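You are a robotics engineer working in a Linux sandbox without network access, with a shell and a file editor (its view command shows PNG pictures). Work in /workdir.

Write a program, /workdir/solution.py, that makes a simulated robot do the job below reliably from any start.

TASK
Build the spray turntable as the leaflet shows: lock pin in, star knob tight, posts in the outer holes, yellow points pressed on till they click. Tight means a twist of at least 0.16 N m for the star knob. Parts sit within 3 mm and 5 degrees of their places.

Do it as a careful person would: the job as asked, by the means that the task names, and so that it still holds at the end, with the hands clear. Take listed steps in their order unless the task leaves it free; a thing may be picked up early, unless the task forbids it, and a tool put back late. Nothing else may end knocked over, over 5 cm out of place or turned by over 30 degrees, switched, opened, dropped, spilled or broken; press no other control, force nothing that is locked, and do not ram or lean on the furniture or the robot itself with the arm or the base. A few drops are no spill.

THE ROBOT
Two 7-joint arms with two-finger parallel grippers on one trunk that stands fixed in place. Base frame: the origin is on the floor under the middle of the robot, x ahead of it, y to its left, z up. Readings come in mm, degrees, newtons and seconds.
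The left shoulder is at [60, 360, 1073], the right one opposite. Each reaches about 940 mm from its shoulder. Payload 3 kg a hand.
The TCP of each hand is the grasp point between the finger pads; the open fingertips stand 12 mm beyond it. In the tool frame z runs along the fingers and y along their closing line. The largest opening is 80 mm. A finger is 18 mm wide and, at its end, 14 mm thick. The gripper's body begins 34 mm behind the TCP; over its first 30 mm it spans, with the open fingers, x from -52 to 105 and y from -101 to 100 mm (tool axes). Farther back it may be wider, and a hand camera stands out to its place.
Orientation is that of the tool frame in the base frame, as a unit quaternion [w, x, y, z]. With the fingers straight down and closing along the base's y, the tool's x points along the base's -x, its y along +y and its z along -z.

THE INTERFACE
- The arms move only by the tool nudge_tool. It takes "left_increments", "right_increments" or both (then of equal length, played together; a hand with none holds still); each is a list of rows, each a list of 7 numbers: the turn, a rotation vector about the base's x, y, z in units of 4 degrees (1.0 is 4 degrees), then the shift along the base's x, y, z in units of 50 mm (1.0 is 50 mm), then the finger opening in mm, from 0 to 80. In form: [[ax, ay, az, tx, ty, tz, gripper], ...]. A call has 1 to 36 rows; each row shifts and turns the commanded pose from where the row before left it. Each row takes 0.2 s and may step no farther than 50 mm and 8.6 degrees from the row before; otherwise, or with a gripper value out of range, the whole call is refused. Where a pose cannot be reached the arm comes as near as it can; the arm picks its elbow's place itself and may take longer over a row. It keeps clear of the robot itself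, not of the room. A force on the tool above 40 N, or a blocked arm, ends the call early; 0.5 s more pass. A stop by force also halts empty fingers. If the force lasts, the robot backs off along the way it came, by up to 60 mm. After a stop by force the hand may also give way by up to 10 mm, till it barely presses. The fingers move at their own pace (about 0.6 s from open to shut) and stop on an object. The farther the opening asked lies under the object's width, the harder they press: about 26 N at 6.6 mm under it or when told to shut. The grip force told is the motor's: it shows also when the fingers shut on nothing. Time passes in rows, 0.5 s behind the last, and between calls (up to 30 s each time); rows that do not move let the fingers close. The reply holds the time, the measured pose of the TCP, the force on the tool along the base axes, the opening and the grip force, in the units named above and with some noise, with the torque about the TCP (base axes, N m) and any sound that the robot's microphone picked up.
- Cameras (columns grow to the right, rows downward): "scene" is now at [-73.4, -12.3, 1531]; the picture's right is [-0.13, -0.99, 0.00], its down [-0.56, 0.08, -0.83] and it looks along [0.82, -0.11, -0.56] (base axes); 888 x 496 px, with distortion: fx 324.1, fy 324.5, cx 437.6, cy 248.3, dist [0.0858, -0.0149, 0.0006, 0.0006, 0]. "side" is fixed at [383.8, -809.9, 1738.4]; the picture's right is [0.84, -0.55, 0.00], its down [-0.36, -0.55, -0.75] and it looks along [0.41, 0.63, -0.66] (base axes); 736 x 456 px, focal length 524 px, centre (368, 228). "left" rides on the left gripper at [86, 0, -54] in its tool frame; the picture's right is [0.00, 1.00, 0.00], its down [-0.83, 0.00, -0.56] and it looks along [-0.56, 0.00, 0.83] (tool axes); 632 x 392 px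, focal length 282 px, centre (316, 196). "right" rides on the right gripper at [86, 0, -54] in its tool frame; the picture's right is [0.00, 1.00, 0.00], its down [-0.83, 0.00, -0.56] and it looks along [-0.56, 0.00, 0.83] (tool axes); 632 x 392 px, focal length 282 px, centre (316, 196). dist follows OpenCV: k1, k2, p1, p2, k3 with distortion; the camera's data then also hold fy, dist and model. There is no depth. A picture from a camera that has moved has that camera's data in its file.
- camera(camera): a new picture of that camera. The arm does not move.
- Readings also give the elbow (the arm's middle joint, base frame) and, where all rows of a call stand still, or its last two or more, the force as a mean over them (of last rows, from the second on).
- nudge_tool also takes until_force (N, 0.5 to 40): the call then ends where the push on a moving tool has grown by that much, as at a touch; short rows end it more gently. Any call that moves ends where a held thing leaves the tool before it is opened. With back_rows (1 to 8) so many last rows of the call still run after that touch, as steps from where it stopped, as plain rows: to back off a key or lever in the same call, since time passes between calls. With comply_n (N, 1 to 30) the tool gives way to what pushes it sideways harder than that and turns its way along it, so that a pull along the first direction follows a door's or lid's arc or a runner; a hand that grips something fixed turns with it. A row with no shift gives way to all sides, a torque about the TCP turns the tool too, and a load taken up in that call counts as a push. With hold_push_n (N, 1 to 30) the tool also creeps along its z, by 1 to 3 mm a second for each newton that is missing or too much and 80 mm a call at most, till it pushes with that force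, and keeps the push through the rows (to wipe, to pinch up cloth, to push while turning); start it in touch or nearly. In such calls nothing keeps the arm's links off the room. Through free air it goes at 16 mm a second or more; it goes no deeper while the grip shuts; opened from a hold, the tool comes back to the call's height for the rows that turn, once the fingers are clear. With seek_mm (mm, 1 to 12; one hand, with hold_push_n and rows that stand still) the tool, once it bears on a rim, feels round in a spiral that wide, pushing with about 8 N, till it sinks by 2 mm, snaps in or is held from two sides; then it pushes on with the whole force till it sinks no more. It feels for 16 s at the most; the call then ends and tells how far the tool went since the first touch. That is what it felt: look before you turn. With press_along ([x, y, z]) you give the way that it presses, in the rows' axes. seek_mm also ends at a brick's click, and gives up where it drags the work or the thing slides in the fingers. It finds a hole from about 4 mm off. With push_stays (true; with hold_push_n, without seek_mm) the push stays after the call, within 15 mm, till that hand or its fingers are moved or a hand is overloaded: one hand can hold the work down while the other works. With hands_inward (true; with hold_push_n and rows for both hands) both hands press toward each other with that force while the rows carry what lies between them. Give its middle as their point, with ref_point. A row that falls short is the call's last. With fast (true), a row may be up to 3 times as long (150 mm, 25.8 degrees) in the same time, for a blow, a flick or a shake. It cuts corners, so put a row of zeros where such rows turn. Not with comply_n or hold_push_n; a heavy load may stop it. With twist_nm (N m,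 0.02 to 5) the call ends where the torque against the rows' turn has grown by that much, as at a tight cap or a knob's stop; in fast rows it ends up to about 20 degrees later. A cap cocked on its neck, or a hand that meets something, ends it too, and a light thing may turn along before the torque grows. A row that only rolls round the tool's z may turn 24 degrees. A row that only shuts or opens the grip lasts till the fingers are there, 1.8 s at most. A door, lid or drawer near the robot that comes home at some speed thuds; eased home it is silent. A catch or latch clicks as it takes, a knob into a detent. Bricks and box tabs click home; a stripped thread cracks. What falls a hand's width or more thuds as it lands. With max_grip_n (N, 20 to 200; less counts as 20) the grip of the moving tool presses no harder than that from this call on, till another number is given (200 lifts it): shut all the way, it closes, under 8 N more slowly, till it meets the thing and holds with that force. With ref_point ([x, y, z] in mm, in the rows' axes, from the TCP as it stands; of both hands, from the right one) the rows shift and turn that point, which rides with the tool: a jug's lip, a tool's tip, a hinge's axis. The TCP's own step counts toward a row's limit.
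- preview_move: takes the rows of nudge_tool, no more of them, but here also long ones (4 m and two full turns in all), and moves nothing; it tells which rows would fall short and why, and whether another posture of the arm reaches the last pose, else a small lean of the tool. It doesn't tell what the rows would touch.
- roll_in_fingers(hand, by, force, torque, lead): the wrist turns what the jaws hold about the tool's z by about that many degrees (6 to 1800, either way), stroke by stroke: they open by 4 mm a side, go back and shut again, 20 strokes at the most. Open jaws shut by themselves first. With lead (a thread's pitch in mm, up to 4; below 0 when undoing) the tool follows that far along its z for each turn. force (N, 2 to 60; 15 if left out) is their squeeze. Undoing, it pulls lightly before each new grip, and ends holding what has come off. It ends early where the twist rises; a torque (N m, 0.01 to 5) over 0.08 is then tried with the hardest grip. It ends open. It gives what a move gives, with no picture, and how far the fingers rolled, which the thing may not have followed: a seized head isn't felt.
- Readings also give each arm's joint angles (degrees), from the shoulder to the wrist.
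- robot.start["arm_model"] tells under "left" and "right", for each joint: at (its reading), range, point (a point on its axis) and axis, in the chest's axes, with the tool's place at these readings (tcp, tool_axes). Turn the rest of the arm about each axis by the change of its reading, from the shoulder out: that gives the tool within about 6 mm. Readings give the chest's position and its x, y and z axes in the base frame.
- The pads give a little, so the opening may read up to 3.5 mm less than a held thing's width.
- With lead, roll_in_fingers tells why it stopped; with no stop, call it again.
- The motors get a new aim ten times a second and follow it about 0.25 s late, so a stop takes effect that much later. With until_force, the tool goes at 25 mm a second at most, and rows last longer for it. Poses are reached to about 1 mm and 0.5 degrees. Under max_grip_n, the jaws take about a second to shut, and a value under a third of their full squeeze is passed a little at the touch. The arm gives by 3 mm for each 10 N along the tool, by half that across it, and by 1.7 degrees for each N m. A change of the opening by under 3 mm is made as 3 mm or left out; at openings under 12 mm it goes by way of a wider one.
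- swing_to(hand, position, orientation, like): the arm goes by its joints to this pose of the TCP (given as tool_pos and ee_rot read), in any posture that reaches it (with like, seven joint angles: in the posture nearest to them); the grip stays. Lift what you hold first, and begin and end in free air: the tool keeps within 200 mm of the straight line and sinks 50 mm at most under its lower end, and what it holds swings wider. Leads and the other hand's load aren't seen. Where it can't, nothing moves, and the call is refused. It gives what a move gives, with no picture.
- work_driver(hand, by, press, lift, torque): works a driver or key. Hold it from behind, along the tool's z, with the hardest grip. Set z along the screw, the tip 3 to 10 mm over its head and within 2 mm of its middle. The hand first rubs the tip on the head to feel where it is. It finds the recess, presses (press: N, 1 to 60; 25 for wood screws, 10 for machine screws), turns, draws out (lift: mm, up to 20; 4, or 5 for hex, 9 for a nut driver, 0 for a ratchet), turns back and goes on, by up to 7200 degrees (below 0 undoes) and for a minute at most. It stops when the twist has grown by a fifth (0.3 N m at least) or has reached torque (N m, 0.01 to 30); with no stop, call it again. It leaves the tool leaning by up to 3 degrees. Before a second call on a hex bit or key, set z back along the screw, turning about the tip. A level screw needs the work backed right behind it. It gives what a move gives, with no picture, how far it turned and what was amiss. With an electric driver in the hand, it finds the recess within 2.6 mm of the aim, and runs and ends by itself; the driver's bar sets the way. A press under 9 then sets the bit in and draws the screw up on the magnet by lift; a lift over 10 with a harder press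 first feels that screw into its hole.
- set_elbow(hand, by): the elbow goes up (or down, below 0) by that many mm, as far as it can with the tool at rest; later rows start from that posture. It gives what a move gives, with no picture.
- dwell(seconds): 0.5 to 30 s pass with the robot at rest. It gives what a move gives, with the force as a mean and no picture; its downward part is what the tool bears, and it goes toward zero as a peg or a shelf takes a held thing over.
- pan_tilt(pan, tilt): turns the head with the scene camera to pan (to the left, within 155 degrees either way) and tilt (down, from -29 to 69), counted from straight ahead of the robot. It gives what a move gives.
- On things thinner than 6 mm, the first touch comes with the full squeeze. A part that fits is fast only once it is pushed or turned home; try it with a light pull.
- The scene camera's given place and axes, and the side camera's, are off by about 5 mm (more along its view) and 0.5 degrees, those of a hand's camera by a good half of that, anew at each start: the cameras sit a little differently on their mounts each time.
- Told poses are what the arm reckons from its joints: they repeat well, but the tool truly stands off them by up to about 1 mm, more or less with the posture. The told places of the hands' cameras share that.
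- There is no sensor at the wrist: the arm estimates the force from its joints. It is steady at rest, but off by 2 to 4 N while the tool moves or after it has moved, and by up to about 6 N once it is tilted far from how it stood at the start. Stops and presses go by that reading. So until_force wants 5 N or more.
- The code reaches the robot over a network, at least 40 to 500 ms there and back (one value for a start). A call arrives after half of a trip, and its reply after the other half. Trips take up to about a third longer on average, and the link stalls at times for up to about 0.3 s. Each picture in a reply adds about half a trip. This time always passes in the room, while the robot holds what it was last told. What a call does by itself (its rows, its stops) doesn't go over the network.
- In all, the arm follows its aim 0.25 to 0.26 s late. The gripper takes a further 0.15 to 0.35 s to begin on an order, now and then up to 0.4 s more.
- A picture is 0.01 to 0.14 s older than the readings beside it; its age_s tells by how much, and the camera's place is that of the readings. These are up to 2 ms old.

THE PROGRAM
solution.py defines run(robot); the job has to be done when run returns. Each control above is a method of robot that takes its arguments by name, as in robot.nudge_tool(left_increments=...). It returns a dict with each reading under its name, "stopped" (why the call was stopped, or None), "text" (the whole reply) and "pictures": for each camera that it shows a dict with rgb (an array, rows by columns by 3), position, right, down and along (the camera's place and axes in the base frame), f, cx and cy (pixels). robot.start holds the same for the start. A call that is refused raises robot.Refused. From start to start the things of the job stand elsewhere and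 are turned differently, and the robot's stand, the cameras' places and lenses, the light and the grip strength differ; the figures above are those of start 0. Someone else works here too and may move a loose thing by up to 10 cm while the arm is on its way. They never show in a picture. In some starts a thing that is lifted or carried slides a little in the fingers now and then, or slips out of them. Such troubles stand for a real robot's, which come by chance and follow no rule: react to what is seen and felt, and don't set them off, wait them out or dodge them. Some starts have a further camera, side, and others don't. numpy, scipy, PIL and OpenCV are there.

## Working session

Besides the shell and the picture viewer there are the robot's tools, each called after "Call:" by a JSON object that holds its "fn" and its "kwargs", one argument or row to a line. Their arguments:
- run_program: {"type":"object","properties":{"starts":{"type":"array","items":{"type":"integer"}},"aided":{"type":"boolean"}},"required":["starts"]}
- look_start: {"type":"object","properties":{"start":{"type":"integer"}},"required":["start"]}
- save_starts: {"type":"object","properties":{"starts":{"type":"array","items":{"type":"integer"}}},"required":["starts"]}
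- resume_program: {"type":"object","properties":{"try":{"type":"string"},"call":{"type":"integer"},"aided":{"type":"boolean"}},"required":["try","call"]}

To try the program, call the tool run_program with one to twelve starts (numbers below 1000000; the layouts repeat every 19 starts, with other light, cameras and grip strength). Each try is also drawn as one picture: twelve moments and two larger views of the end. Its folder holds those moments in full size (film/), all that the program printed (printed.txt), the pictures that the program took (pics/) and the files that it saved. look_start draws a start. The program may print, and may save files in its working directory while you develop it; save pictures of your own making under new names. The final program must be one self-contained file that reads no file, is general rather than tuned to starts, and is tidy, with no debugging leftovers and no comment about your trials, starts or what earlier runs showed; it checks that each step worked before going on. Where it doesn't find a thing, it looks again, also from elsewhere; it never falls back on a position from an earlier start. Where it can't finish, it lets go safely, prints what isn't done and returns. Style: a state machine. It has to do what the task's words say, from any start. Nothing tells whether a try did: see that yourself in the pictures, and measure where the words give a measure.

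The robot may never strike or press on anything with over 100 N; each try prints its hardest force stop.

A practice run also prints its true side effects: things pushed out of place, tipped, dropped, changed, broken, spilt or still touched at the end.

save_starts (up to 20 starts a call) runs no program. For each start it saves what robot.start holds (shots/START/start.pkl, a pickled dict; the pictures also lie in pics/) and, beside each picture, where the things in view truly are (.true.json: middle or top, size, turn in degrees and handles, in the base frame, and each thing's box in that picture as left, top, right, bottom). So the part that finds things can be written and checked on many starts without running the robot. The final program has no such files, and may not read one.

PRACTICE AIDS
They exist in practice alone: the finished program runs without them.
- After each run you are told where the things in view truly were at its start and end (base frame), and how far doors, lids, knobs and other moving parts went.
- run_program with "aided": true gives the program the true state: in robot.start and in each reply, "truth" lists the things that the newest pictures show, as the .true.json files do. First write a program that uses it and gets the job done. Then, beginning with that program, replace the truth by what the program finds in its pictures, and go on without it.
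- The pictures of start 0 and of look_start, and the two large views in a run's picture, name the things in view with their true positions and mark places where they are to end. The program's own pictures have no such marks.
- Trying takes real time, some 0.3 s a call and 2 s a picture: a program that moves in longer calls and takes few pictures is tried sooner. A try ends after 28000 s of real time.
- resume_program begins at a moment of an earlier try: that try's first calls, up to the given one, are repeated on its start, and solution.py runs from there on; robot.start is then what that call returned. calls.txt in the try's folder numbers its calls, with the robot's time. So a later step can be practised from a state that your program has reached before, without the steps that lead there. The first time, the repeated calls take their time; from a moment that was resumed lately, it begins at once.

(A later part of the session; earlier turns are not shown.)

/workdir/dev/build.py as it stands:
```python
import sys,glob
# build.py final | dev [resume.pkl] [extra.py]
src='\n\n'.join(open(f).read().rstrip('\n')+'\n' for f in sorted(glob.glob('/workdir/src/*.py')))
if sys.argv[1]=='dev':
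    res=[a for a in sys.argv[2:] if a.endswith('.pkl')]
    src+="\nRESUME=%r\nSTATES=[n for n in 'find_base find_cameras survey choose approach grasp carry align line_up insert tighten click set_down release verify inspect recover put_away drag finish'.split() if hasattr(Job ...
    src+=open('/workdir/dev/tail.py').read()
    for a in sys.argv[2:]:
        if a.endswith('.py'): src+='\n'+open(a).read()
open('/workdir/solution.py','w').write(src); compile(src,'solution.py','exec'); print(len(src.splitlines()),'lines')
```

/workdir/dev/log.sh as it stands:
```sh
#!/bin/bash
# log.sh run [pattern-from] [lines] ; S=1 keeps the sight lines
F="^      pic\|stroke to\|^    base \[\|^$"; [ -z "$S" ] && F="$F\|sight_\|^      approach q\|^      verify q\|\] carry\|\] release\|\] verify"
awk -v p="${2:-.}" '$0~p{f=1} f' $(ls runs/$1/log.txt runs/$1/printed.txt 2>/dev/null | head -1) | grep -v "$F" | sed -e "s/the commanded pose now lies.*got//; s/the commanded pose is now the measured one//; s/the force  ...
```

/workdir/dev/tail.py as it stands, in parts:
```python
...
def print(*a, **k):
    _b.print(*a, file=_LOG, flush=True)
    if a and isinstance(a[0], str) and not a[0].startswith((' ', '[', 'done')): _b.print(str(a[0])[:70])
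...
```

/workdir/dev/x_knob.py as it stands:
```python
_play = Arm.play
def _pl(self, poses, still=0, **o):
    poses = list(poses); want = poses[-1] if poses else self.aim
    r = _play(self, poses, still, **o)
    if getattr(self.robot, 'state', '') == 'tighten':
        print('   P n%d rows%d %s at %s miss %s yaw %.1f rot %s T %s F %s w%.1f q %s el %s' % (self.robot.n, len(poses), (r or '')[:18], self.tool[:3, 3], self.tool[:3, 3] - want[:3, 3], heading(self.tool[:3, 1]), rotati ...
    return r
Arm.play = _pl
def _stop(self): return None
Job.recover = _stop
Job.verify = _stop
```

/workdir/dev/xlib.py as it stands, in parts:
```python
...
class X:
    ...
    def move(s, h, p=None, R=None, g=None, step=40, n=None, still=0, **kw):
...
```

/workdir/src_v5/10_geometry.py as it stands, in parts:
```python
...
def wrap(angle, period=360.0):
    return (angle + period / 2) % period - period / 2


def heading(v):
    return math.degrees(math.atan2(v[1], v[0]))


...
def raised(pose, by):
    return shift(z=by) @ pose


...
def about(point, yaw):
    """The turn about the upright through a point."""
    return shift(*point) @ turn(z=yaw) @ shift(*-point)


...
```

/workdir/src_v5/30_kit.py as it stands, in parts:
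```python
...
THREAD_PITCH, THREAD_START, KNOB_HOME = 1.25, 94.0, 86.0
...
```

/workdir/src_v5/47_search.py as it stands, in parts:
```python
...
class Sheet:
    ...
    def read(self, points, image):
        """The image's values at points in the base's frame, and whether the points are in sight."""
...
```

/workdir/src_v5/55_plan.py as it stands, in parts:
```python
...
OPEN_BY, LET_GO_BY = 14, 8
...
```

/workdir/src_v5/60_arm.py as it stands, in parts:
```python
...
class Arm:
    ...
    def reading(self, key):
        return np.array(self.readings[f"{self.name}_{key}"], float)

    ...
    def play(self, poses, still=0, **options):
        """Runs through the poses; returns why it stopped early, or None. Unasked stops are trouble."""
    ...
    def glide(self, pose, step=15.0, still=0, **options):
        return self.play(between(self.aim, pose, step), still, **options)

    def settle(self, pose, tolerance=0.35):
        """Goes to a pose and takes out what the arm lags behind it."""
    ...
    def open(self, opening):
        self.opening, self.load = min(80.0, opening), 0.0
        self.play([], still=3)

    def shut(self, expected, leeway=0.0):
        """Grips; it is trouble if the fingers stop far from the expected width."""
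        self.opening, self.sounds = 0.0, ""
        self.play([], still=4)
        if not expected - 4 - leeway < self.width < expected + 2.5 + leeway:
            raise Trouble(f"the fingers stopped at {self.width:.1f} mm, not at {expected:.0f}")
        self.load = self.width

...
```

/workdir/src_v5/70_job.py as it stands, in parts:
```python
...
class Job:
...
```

```bash
cd /workdir && cat > dev/x_knob2.py <<'EOF'
exec(open('/workdir/dev/x_knob.py').read())
def _tighten(self):
    self.robot.state = 'tighten'
    arm, width, start = self.arm, self.move.grip.width, self.arm.tool
    spindle = (start @ self.held + self.seat)[:3, 3] / 2
    angle = turned = 0.0
    def tool(angle, turned, press=0):
        return about(spindle, angle) @ raised(start, -THREAD_PITCH / 360 * min(turned, 2300) - press)
    now = lambda angle: angle - 130 + wrap(heading(arm.tool[:3, 1]) - heading(start[:3, 1]) - angle + 130)
    def steps(a, b, step): return np.linspace(a, b, math.ceil(abs(b - a) / step) + 1)
    def regrip(reached):
        arm.open(width + OPEN_BY)
        angle = reached + (70 - reached) // 60 * 60
        arm.play([tool(a, turned) for a in steps(reached, angle, 7.5)[:-1]])
        arm.settle(tool(angle, turned), 0.6)
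        arm.shut(width, 3)
        return angle
    while turned < 2390:
        low = max(-120, angle - (2400 - turned))
        stop = arm.play([tool(angle, turned, 2.5)] + [tool(a, turned + angle - a, 5) for a in steps(angle, low, 7.5)], twist_nm=0.45)
        reached = now(angle); turned += angle - reached
        if not stop: arm.play([tool(reached, turned)])
        angle = regrip(reached)
    print('   P SLOW', turned)
    step, n = 8, 0
    while n < 22 and turned < 2900:
        angle -= step; turned += step
        arm.play([tool(angle, turned, 6)], still=2)
        print('   S turned %.1f lag %.1f Tz %.2f Fz %.1f z %.1f w %.1f %s' % (turned, now(angle + 20) - angle, arm.reading('wrist_torque')[2], arm.reading('contact_force')[2], arm.tool[2, 3], arm.width, arm.sounds))
        if arm.reading('wrist_torque')[2] < -0.2: step = 2
        n += step == 2
        if 'crack' in arm.sounds: break
        if angle < -110: arm.play([tool(angle, turned)]); angle = regrip(angle)
    arm.open(width + OPEN_BY)
    arm.glide(raised(arm.aim, 50))
Job.tighten = _tighten
EOF
python3 dev/build.py dev runs/019_start64/s329.pkl dev/x_knob2.py
```

```text
2318 lines
```

Call:
{"fn": "resume_program", "kwargs": {
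  "try": "019_start64",
  "call": 329
}}

```text
start 64: the program ran to its end; ended at 977 s after 197 calls; force stops 0; side effects: none; picture: runs/022_start64/film.png
truly, at the start (base frame, mm): nylon roller middle [575.0, 300.0, 990.0], turned -89.0 degrees; nylon roller middle [575.0, 242.0, 990.0], turned -89.0 degrees; nylon roller middle [575.0, 184.0, 990.0], turned -89.0 degrees; nylon roller middle [575.0, 126.0, 990.0], turned -89.0 degrees; bronze bushing middle [645.0, 300.0, 996.0], turned -90.0 degrees; platter middle [780.0, 230.0, 994.0], turned -90.0 degrees; long arm middle [705.0, -480.0, 985.0], turned 0.0 degrees; short arm middle [670.0, -420.0, 985.0], turned 0.0 degrees; thick washer middle [645.0, 242.0, 985.0], turned -90.0 degrees; lock pin middle [645.0, 115.0, 1000.0], turned -90.0 degrees; riser post middle [570.0, -360.0, 999.0], turned -90.0 degrees; riser post middle [626.0, -360.0, 999.0], turned -90.0 degrees; riser post middle [682.0, -360.0, 999.0], turned -90.0 degrees; riser post middle [738.0, -360.0, 999.0], turned -90.0 degrees; star knob middle [645.0, 177.0, 989.0], turned -90.0 degrees; cone point middle [570.0, -297.0, 993.0], turned -90.0 degrees
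truly, at the end (base frame, mm): nylon roller middle [593.0, -85.0, 1008.0], turned -90.0 degrees; nylon roller middle [654.0, -148.0, 1008.0], turned 180.0 degrees; platter middle [655.0, -85.0, 1040.0], turned -91.0 degrees; long arm middle [655.0, -85.0, 1049.0], turned 89.0 degrees; short arm middle [655.0, -85.0, 1048.0], turned -1.0 degrees; thick washer middle [655.0, -84.0, 1059.0], turned -99.0 degrees; lock pin middle [603.0, -136.0, 1023.0], turned -76.0 degrees; riser post middle [570.0, -360.0, 999.0], turned -90.0 degrees; riser post middle [626.0, -360.0, 999.0], turned -90.0 degrees; riser post middle [682.0, -360.0, 999.0], turned -90.0 degrees; riser post middle [738.0, -360.0, 999.0], turned -90.0 degrees; star knob middle [655.0, -85.0, 1075.0], turned -103.0 degrees; cone point middle [570.0, -297.0, 993.0], turned -90.0 degrees; cone point middle [626.0, -297.0, 993.0], turned -90.0 degrees; cone point middle [682.0, -297.0, 993.0], turned -90.0 degrees; cone point middle [738.0, -297.0, 993.0], turned -90.0 degrees
not done: star knob tight; post 1 in its outer hole; post 2 in its out
```

```bash
cd /workdir; grep "^   P\|#" runs/022_start64/log.txt | sed 's/  */ /g; s/ q \[.*//; s/ rot \[[^]]*\]//' | cut -c1-150 | awk '/SLOW/{exit} {print}' | grep -v "rows0" | awk 'NR<14 || NR%4==0'; grep "^   S\|SLOW" runs/022_start64/log.txt | sed 's/   S turned//' | paste - - 
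```

```text
 #349 ['until_force'] ["stopped in row 9 (left hand): the force on the tool changed by as much as was asked; the commanded pose now lies on the row's 
 #350 ['hold_push_n', 'seek_mm', 'press_along'] ['the left tool went since the first touch: [1.1, 0.1, -3.4]', 'stopped in row 3 (left hand): it sank 
 P n352 rows18 at [ 654.8 -85.3 1093.1] miss [-0.38 -0.02 5.02] yaw -30.3 T [ 0.07 -0.06 0.17] F [-2.7 2.4 10.5] w33.9
 P n353 rows1 at [ 654.8 -85.4 1093.1] miss [-0.38 -0.12 0.02] yaw -30.3 T [ 0.01 -0.14 0.2 ] F [-2.4 2.1 2.9] w33.9
 P n355 rows24 at [ 655.6 -85.6 1093.1] miss [ 0.39 -0.57 0.02] yaw 142.1 T [-0.22 0.17 0.3 ] F [0.9 0.1 0.7] w50.1
 P n356 rows1 at [ 655.9 -85.7 1093.3] miss [ 0.7 -0.67 0.22] yaw 149.4 T [-0.11 0.33 0.19] F [1.8 0.8 1.2] w50.1
 P n357 rows1 at [ 655.3 -85.2 1092.5] miss [ 0.1 -0.17 -0.58] yaw 149.8 T [0.07 0.3 0.21] F [ 1.6 -0.3 2.1] w50.1
 P n359 rows26 at [ 655.2 -85.1 1092. ] miss [0.02 0.18 4.54] yaw -29.9 T [0. 0.21 0.22] F [-0.2 -1.2 6. ] w34.2
 P n360 rows1 at [ 655.2 -85.1 1092. ] miss [ 0.02 0.18 -0.46] yaw -29.9 T [-0.07 0.12 0.19] F [-0.6 -0.8 0.8] w33.9
 P n362 rows24 at [ 655.6 -85.6 1092.9] miss [ 0.39 -0.57 0.44] yaw 142.6 T [0.12 0.04 0.14] F [ 2. -0.3 1.2] w50.1
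 P n363 rows1 at [ 655.7 -85.2 1093. ] miss [ 0.5 -0.17 0.54] yaw 150.2 T [-0.08 0.02 0.03] F [1.1 1.1 1.2] w50.1
 P n364 rows1 at [ 655.6 -85.1 1093. ] miss [ 0.4 -0.07 0.54] yaw 150.1 T [-0.11 0.04 0.02] F [1.1 1.2 1.4] w50.1
 P n366 rows27 at [ 654.7 -85.4 1092.3] miss [-0.48 -0.12 5.47] yaw -29.9 T [0.18 0.37 0.02] F [-0.1 -0.6 8. ] w33.9
 P n370 rows1 at [ 655.5 -84.8 1092.4] miss [0.3 0.23 0.57] yaw 150.4 T [ 0.07 0.27 -0.08] F [ 2. -0.4 1.8] w50.1
 P n376 rows1 at [ 655.2 -85.3 1092.2] miss [ 0. -0.27 0.99] yaw 150.2 T [0.15 0.15 0. ] F [ 1.8 -0.3 1. ] w50.1
 P n381 rows1 at [ 655. -85.3 1090.9] miss [-0.18 -0.02 0.32] yaw -29.8 T [0.04 0.16 0.12] F [ 1.1 -0.9 1.5] w33.9
 P n386 rows1 at [ 655.2 -85.2 1091.2] miss [ 0. -0.17 0.62] yaw 150.1 T [-0.09 0.26 0.22] F [1.7 0.5 0.6] w50.1
 P n392 rows1 at [ 654.4 -85.5 1090.3] miss [-0.8 -0.47 0.34] yaw 149.8 T [-0.19 0.16 0.16] F [2. 0.4 2. ] w50.1
 P n397 rows1 at [ 655. -85.3 1089.7] miss [-0.18 -0.02 0.37] yaw -30.2 T [0.04 0.11 0.25] F [ 0.1 -0.3 1.5] w33.9
 P n403 rows27 at [ 654.6 -85.5 1089.1] miss [-0.58 -0.22 5.39] yaw -30.3 T [0.05 0.07 0.23] F [ 0. -0.8 7.1] w33.9
 P n408 rows1 at [ 655. -84.9 1089.4] miss [-0.2 0.13 0.69] yaw 149.5 T [0.11 0.23 0.22] F [ 1.7 -0.4 1. ] w50.1
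 P n414 rows1 at [ 655.3 -84.9 1089.2] miss [0.1 0.13 1.12] yaw 149.4 T [0.05 0.34 0.23] F [1.7 0.4 1.4] w50.1
 P n420 rows24 at [ 655.4 -84.9 1088.5] miss [0.19 0.13 1.04] yaw 142.5 T [-0.03 0.31 0.16] F [ 1.5 -0.5 1.5] w50.1
 P n426 rows24 at [ 655.4 -85.4 1087.5] miss [ 0.19 -0.37 0.67] yaw 142.4 T [-0.1 0.44 0.13] F [ 2.1 -0.2 1.9] w50.1
 P n431 rows1 at [ 654.7 -85.7 1087.1] miss [-0.48 -0.42 0.89] yaw -30.2 T [0.1 0.2 0.2] F [-0.9 -2.2 1.6] w34.2
 P n437 rows26 at [ 654.9 -85.1 1086. ] miss [-0.28 0.18 5.42] yaw -29.8 T [0.13 0.05 0.06] F [ 0.6 -1.1 8.3] w33.9
 P n442 rows1 at [ 655.6 -85.2 1086.2] miss [ 0.4 -0.17 0.62] yaw 150.4 T [-0.11 0.39 0.23] F [2.1 0.1 2.5] w50.1
 P n448 rows1 at [ 655.4 -84.9 1085.7] miss [0.2 0.13 0.19] yaw 149.9 T [0.14 0.25 0.12] F [1.5 0.1 1.4] w50.1
   P SLOW 2399.9630109282893	 2408.0 lag 0.0 Tz 0.25 Fz 10.4 z 1085.6 w 33.9 
 2416.0 lag 0.0 Tz 0.26 Fz 9.9 z 1085.6 w 33.9 	 2424.0 lag 0.0 Tz 0.17 Fz 9.8 z 1085.6 w 33.9 
 2432.0 lag 0.2 Tz 0.21 Fz 10.3 z 1085.5 w 33.9 	 2440.0 lag 0.0 Tz 0.11 Fz 8.7 z 1085.5 w 33.9 
 2448.0 lag 0.3 Tz 0.11 Fz 8.8 z 1085.5 w 33.9 	 2456.0 lag 0.3 Tz 0.08 Fz 9.6 z 1085.5 w 33.9 
 2464.0 lag 0.2 Tz 0.07 Fz 8.9 z 1085.5 w 33.9 	 2472.0 lag 0.2 Tz 0.06 Fz 8.5 z 1085.5 w 33.9 
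 2480.0 lag 0.1 Tz 0.31 Fz 9.0 z 1085.4 w 33.9 	 2488.0 lag 0.2 Tz 0.19 Fz 9.1 z 1085.4 w 33.9 
 2496.0 lag 0.1 Tz 0.32 Fz 9.3 z 1085.4 w 33.9 	 2504.0 lag 0.3 Tz 0.21 Fz 9.2 z 1085.4 w 33.9 
 2512.0 lag 0.4 Tz 0.26 Fz 9.7 z 1085.3 w 33.9 	 2520.0 lag 0.4 Tz 0.32 Fz 9.4 z 1085.3 w 33.9 
 2528.0 lag 0.5 Tz 0.49 Fz 8.3 z 1085.3 w 33.9 	 2536.0 lag 1.1 Tz 0.60 Fz 9.0 z 1085.3 w 33.9 
 2544.0 lag 1.4 Tz 0.84 Fz 7.3 z 1085.2 w 34.2 	 2552.0 lag 1.8 Tz 1.08 Fz 9.5 z 1085.1 w 34.2 
 2560.0 lag 2.0 Tz 1.04 Fz 9.7 z 1084.8 w 35.3 	 2568.0 lag 1.7 Tz 0.89 Fz 8.6 z 1084.4 w 37.2 
 2576.0 lag 1.3 Tz 0.88 Fz 7.5 z 1083.9 w 38.6 	 2584.0 lag 1.0 Tz 0.87 Fz 10.0 z 1085.1 w 38.9 
 2592.0 lag 0.7 Tz 0.62 Fz 8.0 z 1084.7 w 38.6 	 2600.0 lag 0.4 Tz 0.48 Fz 6.4 z 1084.2 w 37.5 
 2608.0 lag 0.1 Tz 0.13 Fz 6.5 z 1083.8 w 35.8 	 2616.0 lag 0.7 Tz 0.44 Fz 6.7 z 1083.9 w 34.2 
 2624.0 lag 1.5 Tz 0.73 Fz 7.4 z 1083.6 w 35.8 	 2632.0 lag 1.4 Tz 0.82 Fz 6.3 z 1083.5 w 37.5 
 2640.0 lag 1.4 Tz 0.81 Fz 7.3 z 1083.6 w 38.6 	 2648.0 lag 0.9 Tz 0.67 Fz 5.2 z 1083.2 w 38.9 
 2656.0 lag 1.1 Tz 0.79 Fz 6.0 z 1083.3 w 38.6 	 2664.0 lag 0.5 Tz 0.49 Fz 6.6 z 1083.5 w 37.5 
 2672.0 lag -0.0 Tz 0.06 Fz 7.6 z 1083.7 w 35.3 	 2680.0 lag 1.4 Tz 0.91 Fz 6.8 z 1083.8 w 34.4 
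 2688.0 lag 2.0 Tz 1.14 Fz 6.0 z 1083.7 w 36.1 	 2696.0 lag 1.2 Tz 0.75 Fz 4.8 z 1083.4 w 38.1 
 2704.0 lag 1.3 Tz 0.74 Fz 5.2 z 1083.1 w 39.2 	 2712.0 lag 1.2 Tz 0.54 Fz 5.2 z 1083.1 w 39.5 
 2720.0 lag 1.0 Tz 0.39 Fz 5.9 z 1083.1 w 38.4 	 2728.0 lag 0.8 Tz 0.39 Fz 7.0 z 1083.6 w 37.0 
 2736.0 lag 0.0 Tz -0.02 Fz 7.1 z 1083.8 w 34.4 	 2744.0 lag 1.9 Tz 1.06 Fz 6.9 z 1083.9 w 34.7 
 2752.0 lag 1.4 Tz 0.61 Fz 8.6 z 1083.4 w 37.0 	 2760.0 lag 1.7 Tz 0.94 Fz 10.8 z 1085.5 w 38.1 
 2768.0 lag 1.1 Tz 0.61 Fz 8.3 z 1084.8 w 38.9 	 2776.0 lag 0.9 Tz 0.43 Fz 9.8 z 1084.2 w 38.9 
 2784.0 lag 0.7 Tz 0.49 Fz 7.5 z 1083.8 w 38.1 	 2792.0 lag 0.3 Tz 0.24 Fz 7.7 z 1083.7 w 36.1 
 2800.0 lag 0.5 Tz 0.28 Fz 9.2 z 1083.6 w 34.2 	 2808.0 lag 1.6 Tz 0.96 Fz 7.5 z 1083.8 w 35.3 
 2816.0 lag 1.2 Tz 0.76 Fz 7.3 z 1083.5 w 37.5 	 2824.0 lag 1.6 Tz 0.82 Fz 7.1 z 1083.6 w 38.6 
 2832.0 lag 1.2 Tz 0.59 Fz 7.2 z 1083.3 w 39.2 	 2840.0 lag 0.9 Tz 0.61 Fz 5.2 z 1083.5 w 38.6 
 2848.0 lag 0.6 Tz 0.37 Fz 5.9 z 1083.6 w 37.5 	 2856.0 lag 0.5 Tz 0.10 Fz 9.3 z 1083.6 w 35.8 
 2864.0 lag 1.3 Tz 0.63 Fz 8.1 z 1083.7 w 34.7 	 2872.0 lag 1.7 Tz 0.98 Fz 8.0 z 1083.5 w 36.1 
 2880.0 lag 1.5 Tz 0.74 Fz 5.2 z 1083.3 w 37.8 	 2888.0 lag 1.5 Tz 0.77 Fz 6.0 z 1082.9 w 39.2 
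 2896.0 lag 1.4 Tz 0.53 Fz 6.4 z 1083.0 w 39.5 	 2904.0 lag 0.9 Tz 0.52 Fz 6.9 z 1083.3 w 38.6 
```

```bash
cd /workdir && grep -n "base\.pose\|base\.middle\|base\.local" src/*.py | cut -c1-170; cat src/55_plan.py
```

```text
src/70_job.py:47:        return [(LEAFLET, self.base.pose)] + self.stands + parts
src/70_job.py:50:        return Room(self.base.pose, self.things(but))
src/70_job.py:106:        views = [view for view in views if view.inside(view.project(self.base.middle), 20)][-3:]
src/70_job.py:108:        shape = merged([(part.kind.shape, part.pose) for part in built], self.base.pose, edges=True)
src/70_job.py:109:        around, pose = self.things(built), self.base.pose
src/70_job.py:146:        return [self.look_at(self.arm, target, yaw_of(self.base.pose) + yaw, distance) for yaw in yaws]
src/70_job.py:181:            target = carry(self.base.pose, 25 * UP)
src/70_job.py:189:            mount, pose, share = calibrate(shots, self.base.pose)
src/70_job.py:192:                self.base.local, arm.mount = blend(pose, self.base.pose, 0.5 * seen_before), mount
src/70_job.py:194:                self.base.local = pose
src/70_job.py:209:                views += self.look_around(carry(self.base.pose, (x, y * side, 10)), [yaw * side + sway], 280)
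src/70_job.py:211:            pose = self.pushed_base(self.look_around(self.base.middle, (-50, 0, 50), 270))
src/70_job.py:212:            self.base.local = self.base.pose if pose is None else pose
src/70_job.py:220:        search = Search(views, self.base.pose, self.things(before))
src/70_job.py:242:                self.stands.append((CHOCKS, shift(*found.pose[:2, 3], self.base.pose[2, 3])))
src/70_job.py:279:        return not upright or gap(part.pose, self.base.pose) < BASE_RADIUS + 60
src/70_job.py:378:        spindle, socket = self.base.pose[:3, 3], self.goal[:3, 3]
src/70_job.py:379:        off = wrap(yaw_of(seen) - yaw_of(self.base.pose), 180) * (share > self.SEEN)
src/70_job.py:550:            self.spot = np.r_[self.spot[:2], self.base.pose[2, 3] + 20]
src/70_job.py:566:            move.goal = shift(*now[:2, 3], self.base.pose[2, 3]) @ as_it_is
src/70_job.py:596:        views = self.look_around(carry(self.base.pose, 90 * UP), (-50, 0, 50), 290)
src/70_job.py:611:                arm.glide(raised(arm.aim, self.base.pose[2, 3] - arm.aim[2, 3]), 3.0, until_force=8)
# ----------------------------------------------------------------------------
# Choosing a grasp that suits both where a part lies and where it has to go
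# ----------------------------------------------------------------------------

OPEN_BY, LET_GO_BY = 14, 8
LOOK_FROM = 45.0
STROKE = 60


@dataclass(eq=False)
class Grip:
    """The tool's pose in the part's frame, the width between the fingers, and what it lacks in firmness."""
    pose: np.ndarray
    width: float
    cost: float = 0.0


@dataclass
class Move:
    """The part goes from source to goal: the seat of a step or, with no step, a spot on the board."""
    cost: float
    arm: "Arm" = None
    grip: Grip = None
    source: np.ndarray = None
    goal: np.ndarray = None
    step: Step = None


@dataclass
class Station:
    """For each arm and grip, what it costs to have the part at a place, and which of its like poses it then has."""
    costs: np.ndarray
    poses: np.ndarray
    step: Step = None


@functools.lru_cache(maxsize=None)
def grips_of(kind):
    grips = []
    for hold in kind.holds:
        hand = hand_points(hold.width + LET_GO_BY, 0.5, 3)
        line, length = np.linspace(*hold.line, 60), math.dist(*hold.line)
        for tilt, back in itertools.product(hold.tilts, (0, 3, 5.5, 8)):
            pose = hold.frame @ turn(y=tilt) @ DOWN @ shift(z=-back)
            x, _, z = carry(inverse(pose), line).T
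            firm, slight = (np.mean((np.abs(x) < 8) & (-5 < z) & (z < tip)) * length for tip in (6.6, 10.5))
            if slight > 1 and not kind.shape.contains(carry(pose, hand)).any():
                weakness = 1 - min(1, firm / min(8, 0.9 * length))
                grips.append(Grip(pose, hold.width, hold.cost + back / 4 + abs(tilt) / 100 + 9 * weakness ** 2))
    return grips


def crowding(room, tools, width, spare):
    """What it costs to have the hand at these poses, opened by spare more than a width; infinite if it has no room."""
    costs = 8 * tools[:, 2, 1] ** 2
    checks = [(finger_points(width, 0.5), np.inf), (hand_points(width + LET_GO_BY, 0.5, 2.5), np.inf),
              (hand_points(width + spare, 1.5, 5), 1.5), (hand_points(width + spare, 3, 10), 0.5)]
    for points, penalty in checks:
        fitting = np.flatnonzero(np.isfinite(costs))
        costs[fitting[room.lift(tools[fitting], points) > 0]] += penalty
    return costs


def free_places(room, kind, rests):
    """Poses in which a part could lie on bare spots of the board, to either side of the base."""
    reach = np.abs(kind.shape.corners() - kind.middle)[:, 1:].max() + 25
    skin = kind.shape.skin(6, 6)
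    yaws = (90,) if kind is ROLLER else range(0, 360, 45)  # a roller must not roll to the table's edge
    for side in (1, -1):
        spots = room.bench @ np.array([shift(x, y * side) for x in range(-105, 121, 15) for y in range(125, 401, 15)])
        spots, bare = spots[room.over(spots[:, :3, 3], reach) > -1], []
        for x, y in ((-20, 230), (-80, 150), (20, 320)):
            apart = [spot for spot in spots if all(gap(spot, other) > 60 for other in bare)]
            bare += sorted(apart, key=lambda spot: gap(spot, room.bench @ shift(x, y * side)))[:1]
        for spot, rest in itertools.product(bare, rests):
            for yaw in (0,) if abs(rest[2, 2]) > 0.99 and kind.is_round else yaws:
                place = spot @ turn(z=yaw) @ shift(*-carry(rest, kind.middle)[:2]) @ rest
                if room.lift(raised(place, 10), skin, 4.5)[0] < 0.5:
                    yield place


class Planner:
    """Plans for one part, which is left out of the room. Poses of the tool near those that were tried cost more."""
    DETOUR, OUT_OF_TURN = 8.0, 3.0

    def __init__(self, arms, room, kind, grips=None, tried=()):
        self.arms, self.room, self.kind, self.tried = arms, room, kind, tried
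        self.grips = grips or grips_of(kind)
        self.frames = np.array([grip.pose for grip in self.grips])
        self.widths = np.array([grip.width for grip in self.grips])
        self.own = np.array([[grip.cost for grip in self.grips]] * len(arms))

    def station(self, place, budget, spare=OPEN_BY, rise=LOOK_FROM, drops=(0,), strokes=(0,)):
        """The hand has to be able to rise from the place, to let go by one of the drops above it, and to turn."""
        spins, budget = np.array(self.kind.spins), np.minimum(budget, OUT_OF_REACH) + 0 * self.own
        poses, drops = np.concatenate([raised(place, drop) @ spins for drop in drops]), np.repeat(drops, len(spins))
        _, slope, down = np.einsum("pi,gij->jgp", poses[:, 2, :3], self.frames[:, :3, :3])
        g, p = np.nonzero((down < -0.2) & (np.abs(slope) < 0.4) & (budget.max(0) > 0)[:, None])
        worst = np.zeros((len(self.arms), len(g)))
        for stroke in strokes:
            tools = poses[p] @ turn(z=stroke) @ self.frames[g]
            risen = tools + (rise - drops[p])[:, None, None] * (shift(z=1) - SAME)
            costs = np.array([np.maximum(arm.reach.strain(tools, self.room), arm.reach.strain(risen, self.room, 713))
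                              for arm in self.arms]) + 2 * drops[p] / max(self.kind.drop, 1)
            for tool in self.tried:
                misses = np.abs(tools - tool)
                costs += 3 * ((misses[:, :3, :3].max((1, 2)) < 0.4) & (misses[:, :3, 3].max(1) < 4))
            for width in set(self.widths):
                some = (np.maximum(costs, worst) < budget[:, g]).any(0) & (self.widths[g] == width)
                costs[:, some] += crowding(self.room, tools[some], width, spare)
            worst = np.maximum(worst, costs)
        table = np.full((*self.own.shape, len(poses)), np.inf)
        table[:, g, p] = np.where(worst < budget[:, g], worst, np.inf)
        return Station(table.min(2), poses[table.argmin(2)])

    def seat(self, step, budget, place=None, extra=0.0):
        kind = self.kind
        station = self.station(step.place if place is None else place, budget - extra, LET_GO_BY, kind.lead + 15,
                               np.linspace(0, kind.drop, 7 if kind.drop else 1),
                               (0, -STROKE / 2, -STROKE) if kind is KNOB else (0,))
        return Station(station.costs + extra, station.poses, step)

    def cheapest(self, source, ends):
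        costs = np.array([self.own + source.costs + end.costs for end in ends])
        end, *best = np.unravel_index(costs.argmin(), costs.shape)
        if np.isinf(costs.min()):
            return Move(np.inf)
        return Move(costs.min(), self.arms[best[0]], self.grips[best[1]], source.poses[tuple(best)],
                    ends[end].poses[tuple(best)], ends[end].step)

    def to_seat(self, pose, steps, limit):
        """The first move of the cheapest way to one of the seats, by up to three stops on the board."""
        def seats(budget):
            return [self.seat(step, budget, extra=self.OUT_OF_TURN * i) for i, step in enumerate(steps)]

        source = self.station(pose, limit - self.own)
        direct = self.cheapest(source, seats(limit - self.own - source.costs))
        left = min(limit, direct.cost) - self.DETOUR - (self.own + source.costs).min()
        if left < 2:
            return direct
        rests = [rest for lean, rest in zip(self.kind.leans, self.kind.rests)
                 if lean == self.kind.leans[0] or 60 < lean < min(lean_of(pose) + 5, 110)]
        stops = [self.station(place, left - self.own) for place in free_places(self.room, self.kind, rests)]
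        last = ends = seats(left - self.own)
        for _ in range(3):
            onward = self.own + np.min([end.costs for end in ends], axis=0)
            ends = last + [Station(at.costs + self.DETOUR + (at.costs + onward).min(), at.poses) for at in stops]
        best = min(direct, self.cheapest(source, ends), key=lambda move: move.cost)
        return best if best.cost < limit else Move(np.inf)

    def drag(self, pose):
        """A way to draw a hemmed-in part into the open under the shut fingers: the arm and the tool's two ends."""
        room, kind = self.room, self.kind
        skin = carry(pose, kind.shape.skin(0, 2))
        top = skin[skin[:, 2] > skin[:, 2].max() - 0.8].mean(0)
        crowd = cv2.GaussianBlur(np.minimum(room.heights, 60), (0, 0), 16)
        hand, options = hand_points(0, 1.5, 5), []
        for angle in range(0, 360, 30):
            way = [shift(*toward(angle) * length) for length in (0, 10, 20, 30, 40)]
            blocked = np.maximum(room.lift(way[1:], skin[::7]) - 2, 0).sum() / 4
            end = (carry(inverse(room.bench) @ way[-1], top)[:2] - room.CORNER) / room.CELL
            cost = blocked + crowd[tuple(np.clip(end, 0, np.array(room.COUNT) - 1).astype(int))] / 2
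            options.append((cost + 30 * (1 - on_board(carry(inverse(room.bench) @ way[-1], top))), way))
        leans = [(0, 0)] + [lean * toward(a) for lean in (20, 40) for a in range(0, 360, 45)]
        tools = np.array([leaning(yaw, lean) for yaw in range(0, 360, 30) for lean in leans])
        tips = (tools[:, :3, :3] @ hand_points(0, 0, 0).T)
        lowest = tips[:, 2] < tips[:, 2].min(1, keepdims=True) + 0.5
        tools[:, :3, 3] = top - (tips * lowest[:, None]).sum(2) / lowest.sum(1, keepdims=True)
        best = (OUT_OF_REACH, None, None, None)
        for (cost, way), arm in itertools.product(sorted(options, key=lambda option: option[0])[:4], self.arms):
            costs = cost + np.max([arm.reach.strain(step @ tools, room) for step in way[::4]], axis=0)
            for i in np.argsort(costs):
                if costs[i] < best[0] and room.lift(np.array(way) @ tools[i], hand).max() < 0:
                    best = (costs[i], arm, tools[i], way[-1] @ tools[i])
        return best[1:]
```

```bash
cd /workdir && S=1 dev/log.sh 019_start46 "== platter" 42; echo; S=1 dev/log.sh 019_start40 "done: point 4" 30; sed -n 268,296p src/70_job.py
```

```text
[200 t319 c0.4] choose == platter on the bushing: left cost 9.1 grip [-1.88 0. 27.17] yaw -0 lean 21 -> yaw -0 lean 20
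 sight_host q0.51 d [-0.82 0.12 -0.42] r [ 0. 0. -0.]
 approach q0.27 d [-3.17 -0.52 -0. ] r [-0. 0. 0.51]
approach: the platter is not where it was
[207 t330 c0.0] recover 
[219 t341 c10.3] survey 
 platter [123.12 314.87 19.2 ] lean 1 
 SEARCH platter 0.32; platter 0.32; platter 0.32; platter 0.54 missing []
[219 t341 c0.0] choose == platter on the bushing: left cost 9.2 grip [-2.75 0. 29.76] yaw -0 lean 31 -> yaw -0 lean 30
 sight_host q0.47 d [-1.2 -0.01 -0.41] r [ 0. 0. -0.]
 approach q0.29 d [-2.45 0.2 -0. ] r [-0. 0. 0.04]
approach: the platter is not where it was
[226 t363 c0.0] recover 
[252 t397 c13.6] survey 
 platter [123.13 314.9 19.3 ] lean 1 
 SEARCH platter 0.43; platter 0.43; platter 0.43; platter 0.53 missing []
[252 t397 c0.0] choose == platter on the bushing: left cost 9.1 grip [-1.88 0. 27.17] yaw -0 lean 21 -> yaw -0 lean 20
 JOINTS #254 nudge_tool right [-127. 51. 146. 114. -27. 109. 33.]
 JOINTS #255 swing_to right [-15. -36. 1. 117. 1. 99. -1.]
 sight_host q0.51 d [-0.82 -0.02 -0.44] r [ 0. 0. -0.]
 approach q0.32 d [-0.25 0.07 -0. ] r [-0. 0. -0.39]
approach: the platter is not where it was
[262 t434 c0.0] recover 
[316 t493 c16.2] survey 
 platter [123.19 314.56 19.55] lean 1 
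 SEARCH platter 0.26; platter 0.26; platter 0.26; platter 0.54 missing []
[316 t493 c0.0] choose == platter on the bushing: left cost 9.1 grip [-1.88 0. 27.17] yaw -0 lean 21 -> yaw -0 lean 20
 sight_host q0.53 d [-0.91 -0.16 -0.39] r [ 0. 0. -0.]
 approach q0.31 d [-0.25 0.68 -0. ] r [ 0. -0. -0.57]
approach: the platter is not where it was
[325 t527 c0.0] recover 
[351 t561 c11.0] survey 
 platter [123.06 314.85 19.26] lean 1 
 SEARCH platter 0.42; platter 0.42; platter 0.42; platter 0.51 missing []
[351 t561 c0.0] choose == platter on the bushing: left cost 9.1 grip [-1.88 0. 27.17] yaw -0 lean 20 -> yaw -0 lean 20
 sight_host q0.52 d [-1.03 -0.29 -0.41] r [ 0. 0. -0.]
 approach q0.33 d [-0.2 0.13 -0. ] r [-0. 0. -0.5]
approach: the platter is not where it was
[362 t592 c0.0] recover 
[388 t625 c11.4] survey 
 platter [123.2 314.61 19.26] lean 1 
 SEARCH platter 0.39; platter 0.39; platter 0.39; platter 0.55 missing []

done: point 4 clicked on
[666 t1413 c0.1] verify 
[666 t1413 c0.0] choose 
 inspect q0.79 d [ 1.98 -3.19 1.1 ] r [ 0.24 -0.14 0. ]
 inspect q0.61 d [ 2.34 -2.22 1.05] r [0.19 0.05 0. ]
 inspect q0.75 d [ 0.34 -1.67 1.04] r [ 0.02 -0.1 0. ]
 inspect q0.37 d [ 4.81 -1. 2.12] r [ 0.48 0.24 -0. ]
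post 4 in its outer hole: it is not seen there any more
[678 t1430 c0.5] inspect 
[718 t1491 c8.1] survey 
 SEARCH post 0.00; post 0.00; post 0.00; post 0.11; post 0.17; post 0.00 missing ['post']
[718 t1491 c0.0] choose 
[758 t1558 c6.8] survey 
 post [-91.56 -5.65 83.38] lean 136 
 SEARCH post 0.00; post 0.00; post 0.00; post 0.00; post 0.48 missing []
[758 t1558 c0.1] choose 
no grasp suits the post as it lies
[758 t1558 c0.2] drag 
[810 t1642 c7.4] survey 
 SEARCH post 0.00; post 0.00; post 0.00; post 0.00; post 0.00; post 0.00 missing ['post']
[850 t1709 c6.6] survey 
 post [-92.43 -1.97 96.1 ] lean 176 
 SEARCH post 0.14; post 0.00; post 0.00; post 0.17; post 0.51 missing []
[850 t1709 c0.1] choose 
no grasp suits the post as it lies
[850 t1709 c0.1] drag 
[862 t1731 c3.9] survey 
 SEARCH post 0.00; post 0.00; post 0.22; post 0.00; post 0.00; post 0.19 missing ['post']
[902 t1795 c6.5] survey 
 post [-93.38 1.39 86.12] lean 122 
            for part in some if seats else ():
                move = planners[part].to_seat(part.pose, seats, limit)
                if move.arm:
                    self.step, self.part, self.move, limit = move.step or first, part, move, move.cost
            if self.part:
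                return self.approach
        self.part = parts[first.tries % len(parts)] if parts else None
        return self.drag if parts else self.survey

    def has_fallen(self, part):
        upright = abs(part.pose[2, 2]) < 0.2 if part.kind is ROLLER else part.pose[2, 2] > 0.98
        return not upright or gap(part.pose, self.base.pose) < BASE_RADIUS + 60

    # --- states: bringing a part to its seat -----------------------------------

    def approach(self):
        """Looks at the part once more from just above it."""
        arm, part, move = self.move.arm, self.part, self.move
        self.use(arm)
        part.local, self.seat = move.source, self.step.place
        tool, opening = part.pose @ move.grip.pose, move.grip.width + OPEN_BY
        if self.room([part]).lift(tool, hand_points(opening, 1, 2.5))[0] > 0:
            opening = move.grip.width + LET_GO_BY
        if move.step and part.kind is PLATTER:
            arm.travel(self.room(), raised(move.goal @ move.grip.pose, part.kind.lead + 10), opening)
            host = self.sight_host([arm.look()], self.base, [(part.kind.shape, part.pose)])
            self.seat = self.seat if host is None else host @ self.step.seat
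        arm.travel(self.room(), raised(tool, LOOK_FROM), opening)
        views, around = [arm.look()], self.things([part])
```

```bash
cd /workdir && cat dev/t14.py; grep -n "pic 20[0-9]\|pic 67[0-9]" runs/019_start46/log.txt runs/019_start40/log.txt; python3 dev/t14.py 019_start46:205 019_start46:260 019_start40:670 019_start40:674 019_start40:678 2>&1 | tail -5; cat src/45_finding.py | sed -n 1,75p
```

```text
exec(open('/workdir/dev/lib.py').read())
# t14.py RUN:n ... : whole pictures with all known parts drawn in
ims=[]; K={k.name:k for k in KINDS+(BASE,)}
for a in sys.argv[1:]:
    R,n=a.split(':'); fs=sorted(glob.glob(f'/workdir/runs/{R}/v*.pkl'),key=lambda f:abs(int(f.split('/v')[-1][:-4])-int(n)))
    v,d=loadv(fs[0]); it=[(K[k].shape,p) for k,p in d['parts'] if k==d['kind'] or d['kind'] is None and k!='base']
    if d['held'] is not None: it=[(K[d['kind']].shape,v.tool@d['held'])]
    v.rgb=255*(v.rgb/255)**0.75
    ims.append(cv2.resize(overlay(v,it,sc=2,crop=False)[0:600,180:1080],(750,500),interpolation=cv2.INTER_AREA))
sheet('a',ims,W=1500)
runs/019_start46/log.txt:141:      pic 200
runs/019_start46/log.txt:147:      pic 203
runs/019_start46/log.txt:149:      pic 206
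runs/019_start46/log.txt:417:      pic 670
runs/019_start40/log.txt:168:      pic 209
runs/019_start40/log.txt:502:      pic 670
runs/019_start40/log.txt:503:      pic 674
runs/019_start40/log.txt:504:      pic 678
# ----------------------------------------------------------------------------
# Finding things
# ----------------------------------------------------------------------------

# Bounds on log brightness, log red/green and log blue/green, counted from the board's.
COLOURS = {
    "white": ((0.2, 9), (-0.3, -0.07), (0.1, 0.32)),
    "steel": ((-0.45, 9), (-0.25, -0.04), (0.08, 0.3)),
    "black": ((-9, -0.3), (-0.2, 0.03), (0.06, 0.32)),
    "bronze": ((-9, 9), (0.2, 9), (-9, -0.2)),
    "red": ((-9, 9), (0.42, 9), (-0.1, 9)),
    "yellow": ((-9, 9), (-0.15, 0.17), (-9, -0.42)),
    "beech": ((0.27, 9), (-0.11, 0.07), (-0.1, 0.1)),
    "walnut": ((-9, 9), (0.045, 0.36), (-0.33, 0.17)),
}
LOOK_ALIKE = {colour: group for group in (("white", "steel", "black"), ("bronze", "red", "yellow", "beech", "walnut"))
              for colour in group}
LEVEL = (3, 3, 0.01, 0.01, 0.01, 4)
FINE, WIDE = (3, 2, 2, 1.5), (8, 6, 4, 3, 2, 2)


def colours_of(view):
    logs = np.log(cv2.GaussianBlur(view.rgb, (0, 0), 0.8) + 6)
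    return np.dstack([logs.mean(2), logs[..., 0] - logs[..., 1], logs[..., 2] - logs[..., 1]])


def merged(things, frame=SAME, edges=False):
    """One shape, in the frame, from (shape, pose) pairs."""
    whole = Shape()
    for shape, pose in things:
        whole.add(shape, inverse(frame) @ pose, edges)
    return whole


def refine(views, shape, pose, spread, around=(), frame=None, reaches=WIDE, starts=((0, 0, 0, 0, 0, 0),)):
    """The pose fitted to the pictures and the share of its edges seen; spread and starts count in the frame.

    Of several pictures, each may have been taken a little askew.
    """
    corners = carry(pose, shape.corners())
    middle = (corners.min(0) + corners.max(0)) / 2
    frame = shift(*middle) if frame is None else frame
    local, screen = inverse(frame) @ pose, merged(around)
    askew = np.zeros(2 * len(views) if len(views) > 1 else 0)
    sights = []
    for i, view in enumerate(views):
        def place(v, to=inverse(view.pose) @ frame, own=slice(6 + 2 * i, 8 + 2 * i)):
            return turn(*v[own]) @ to @ twist(v[:6]) @ local

        near = screen.near_line(view.pose[:3, 3], middle, np.linalg.norm(corners - middle, axis=1).max() + 10)
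        sights.append((view, shape, place, [(near, inverse(view.pose))]))
    starts, spread = [np.r_[start, askew] for start in starts], np.r_[spread, askew + 0.12]
    if len(starts) > 5:
        starts = sorted(starts, key=lambda start: -fit(sights, start, spread, reaches[:1])[2])[:3]
    values, share, _ = max((fit(sights, start, spread, reaches) for start in starts), key=lambda result: result[2])
    return frame @ twist(values[:6]) @ local, share * math.exp(-(np.abs(values[6:]).max(initial=0) / 0.6) ** 4)


def base_guesses(view):
    """Poses of the base that blue discs with a red spot suggest."""
    _, red, blue = np.moveaxis(colours_of(view), 2, 0)
    eye = view.pose[:3, 3]
    for bound in (-0.1, 0.05, 0.2, 0.35):
        mask = cv2.morphologyEx(np.uint8(blue - red > bound), cv2.MORPH_OPEN, np.ones((3, 3)))
        for contour in cv2.findContours(mask, cv2.RETR_EXTERNAL, cv2.CHAIN_APPROX_SIMPLE)[0]:
            hull = cv2.convexHull(contour)
            if cv2.contourArea(contour) < 300:
                continue
            within = cv2.fillConvexPoly(np.zeros_like(mask), hull, 1) > 0
            redness = np.where(within, red - np.median(red[within]), 0)
            flat = view.on_level(np.argwhere(within)[:, ::-1], eye[2] - 1)
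            radii = 2 * np.sqrt(np.linalg.eigvalsh(np.cov(flat[:, :2].T)))
            if redness.max() < 0.45 or radii[0] < 0.7 * radii[1]:
                continue
            middle = eye + (flat.mean(0) - eye) * BASE_RADIUS / radii[0]
```

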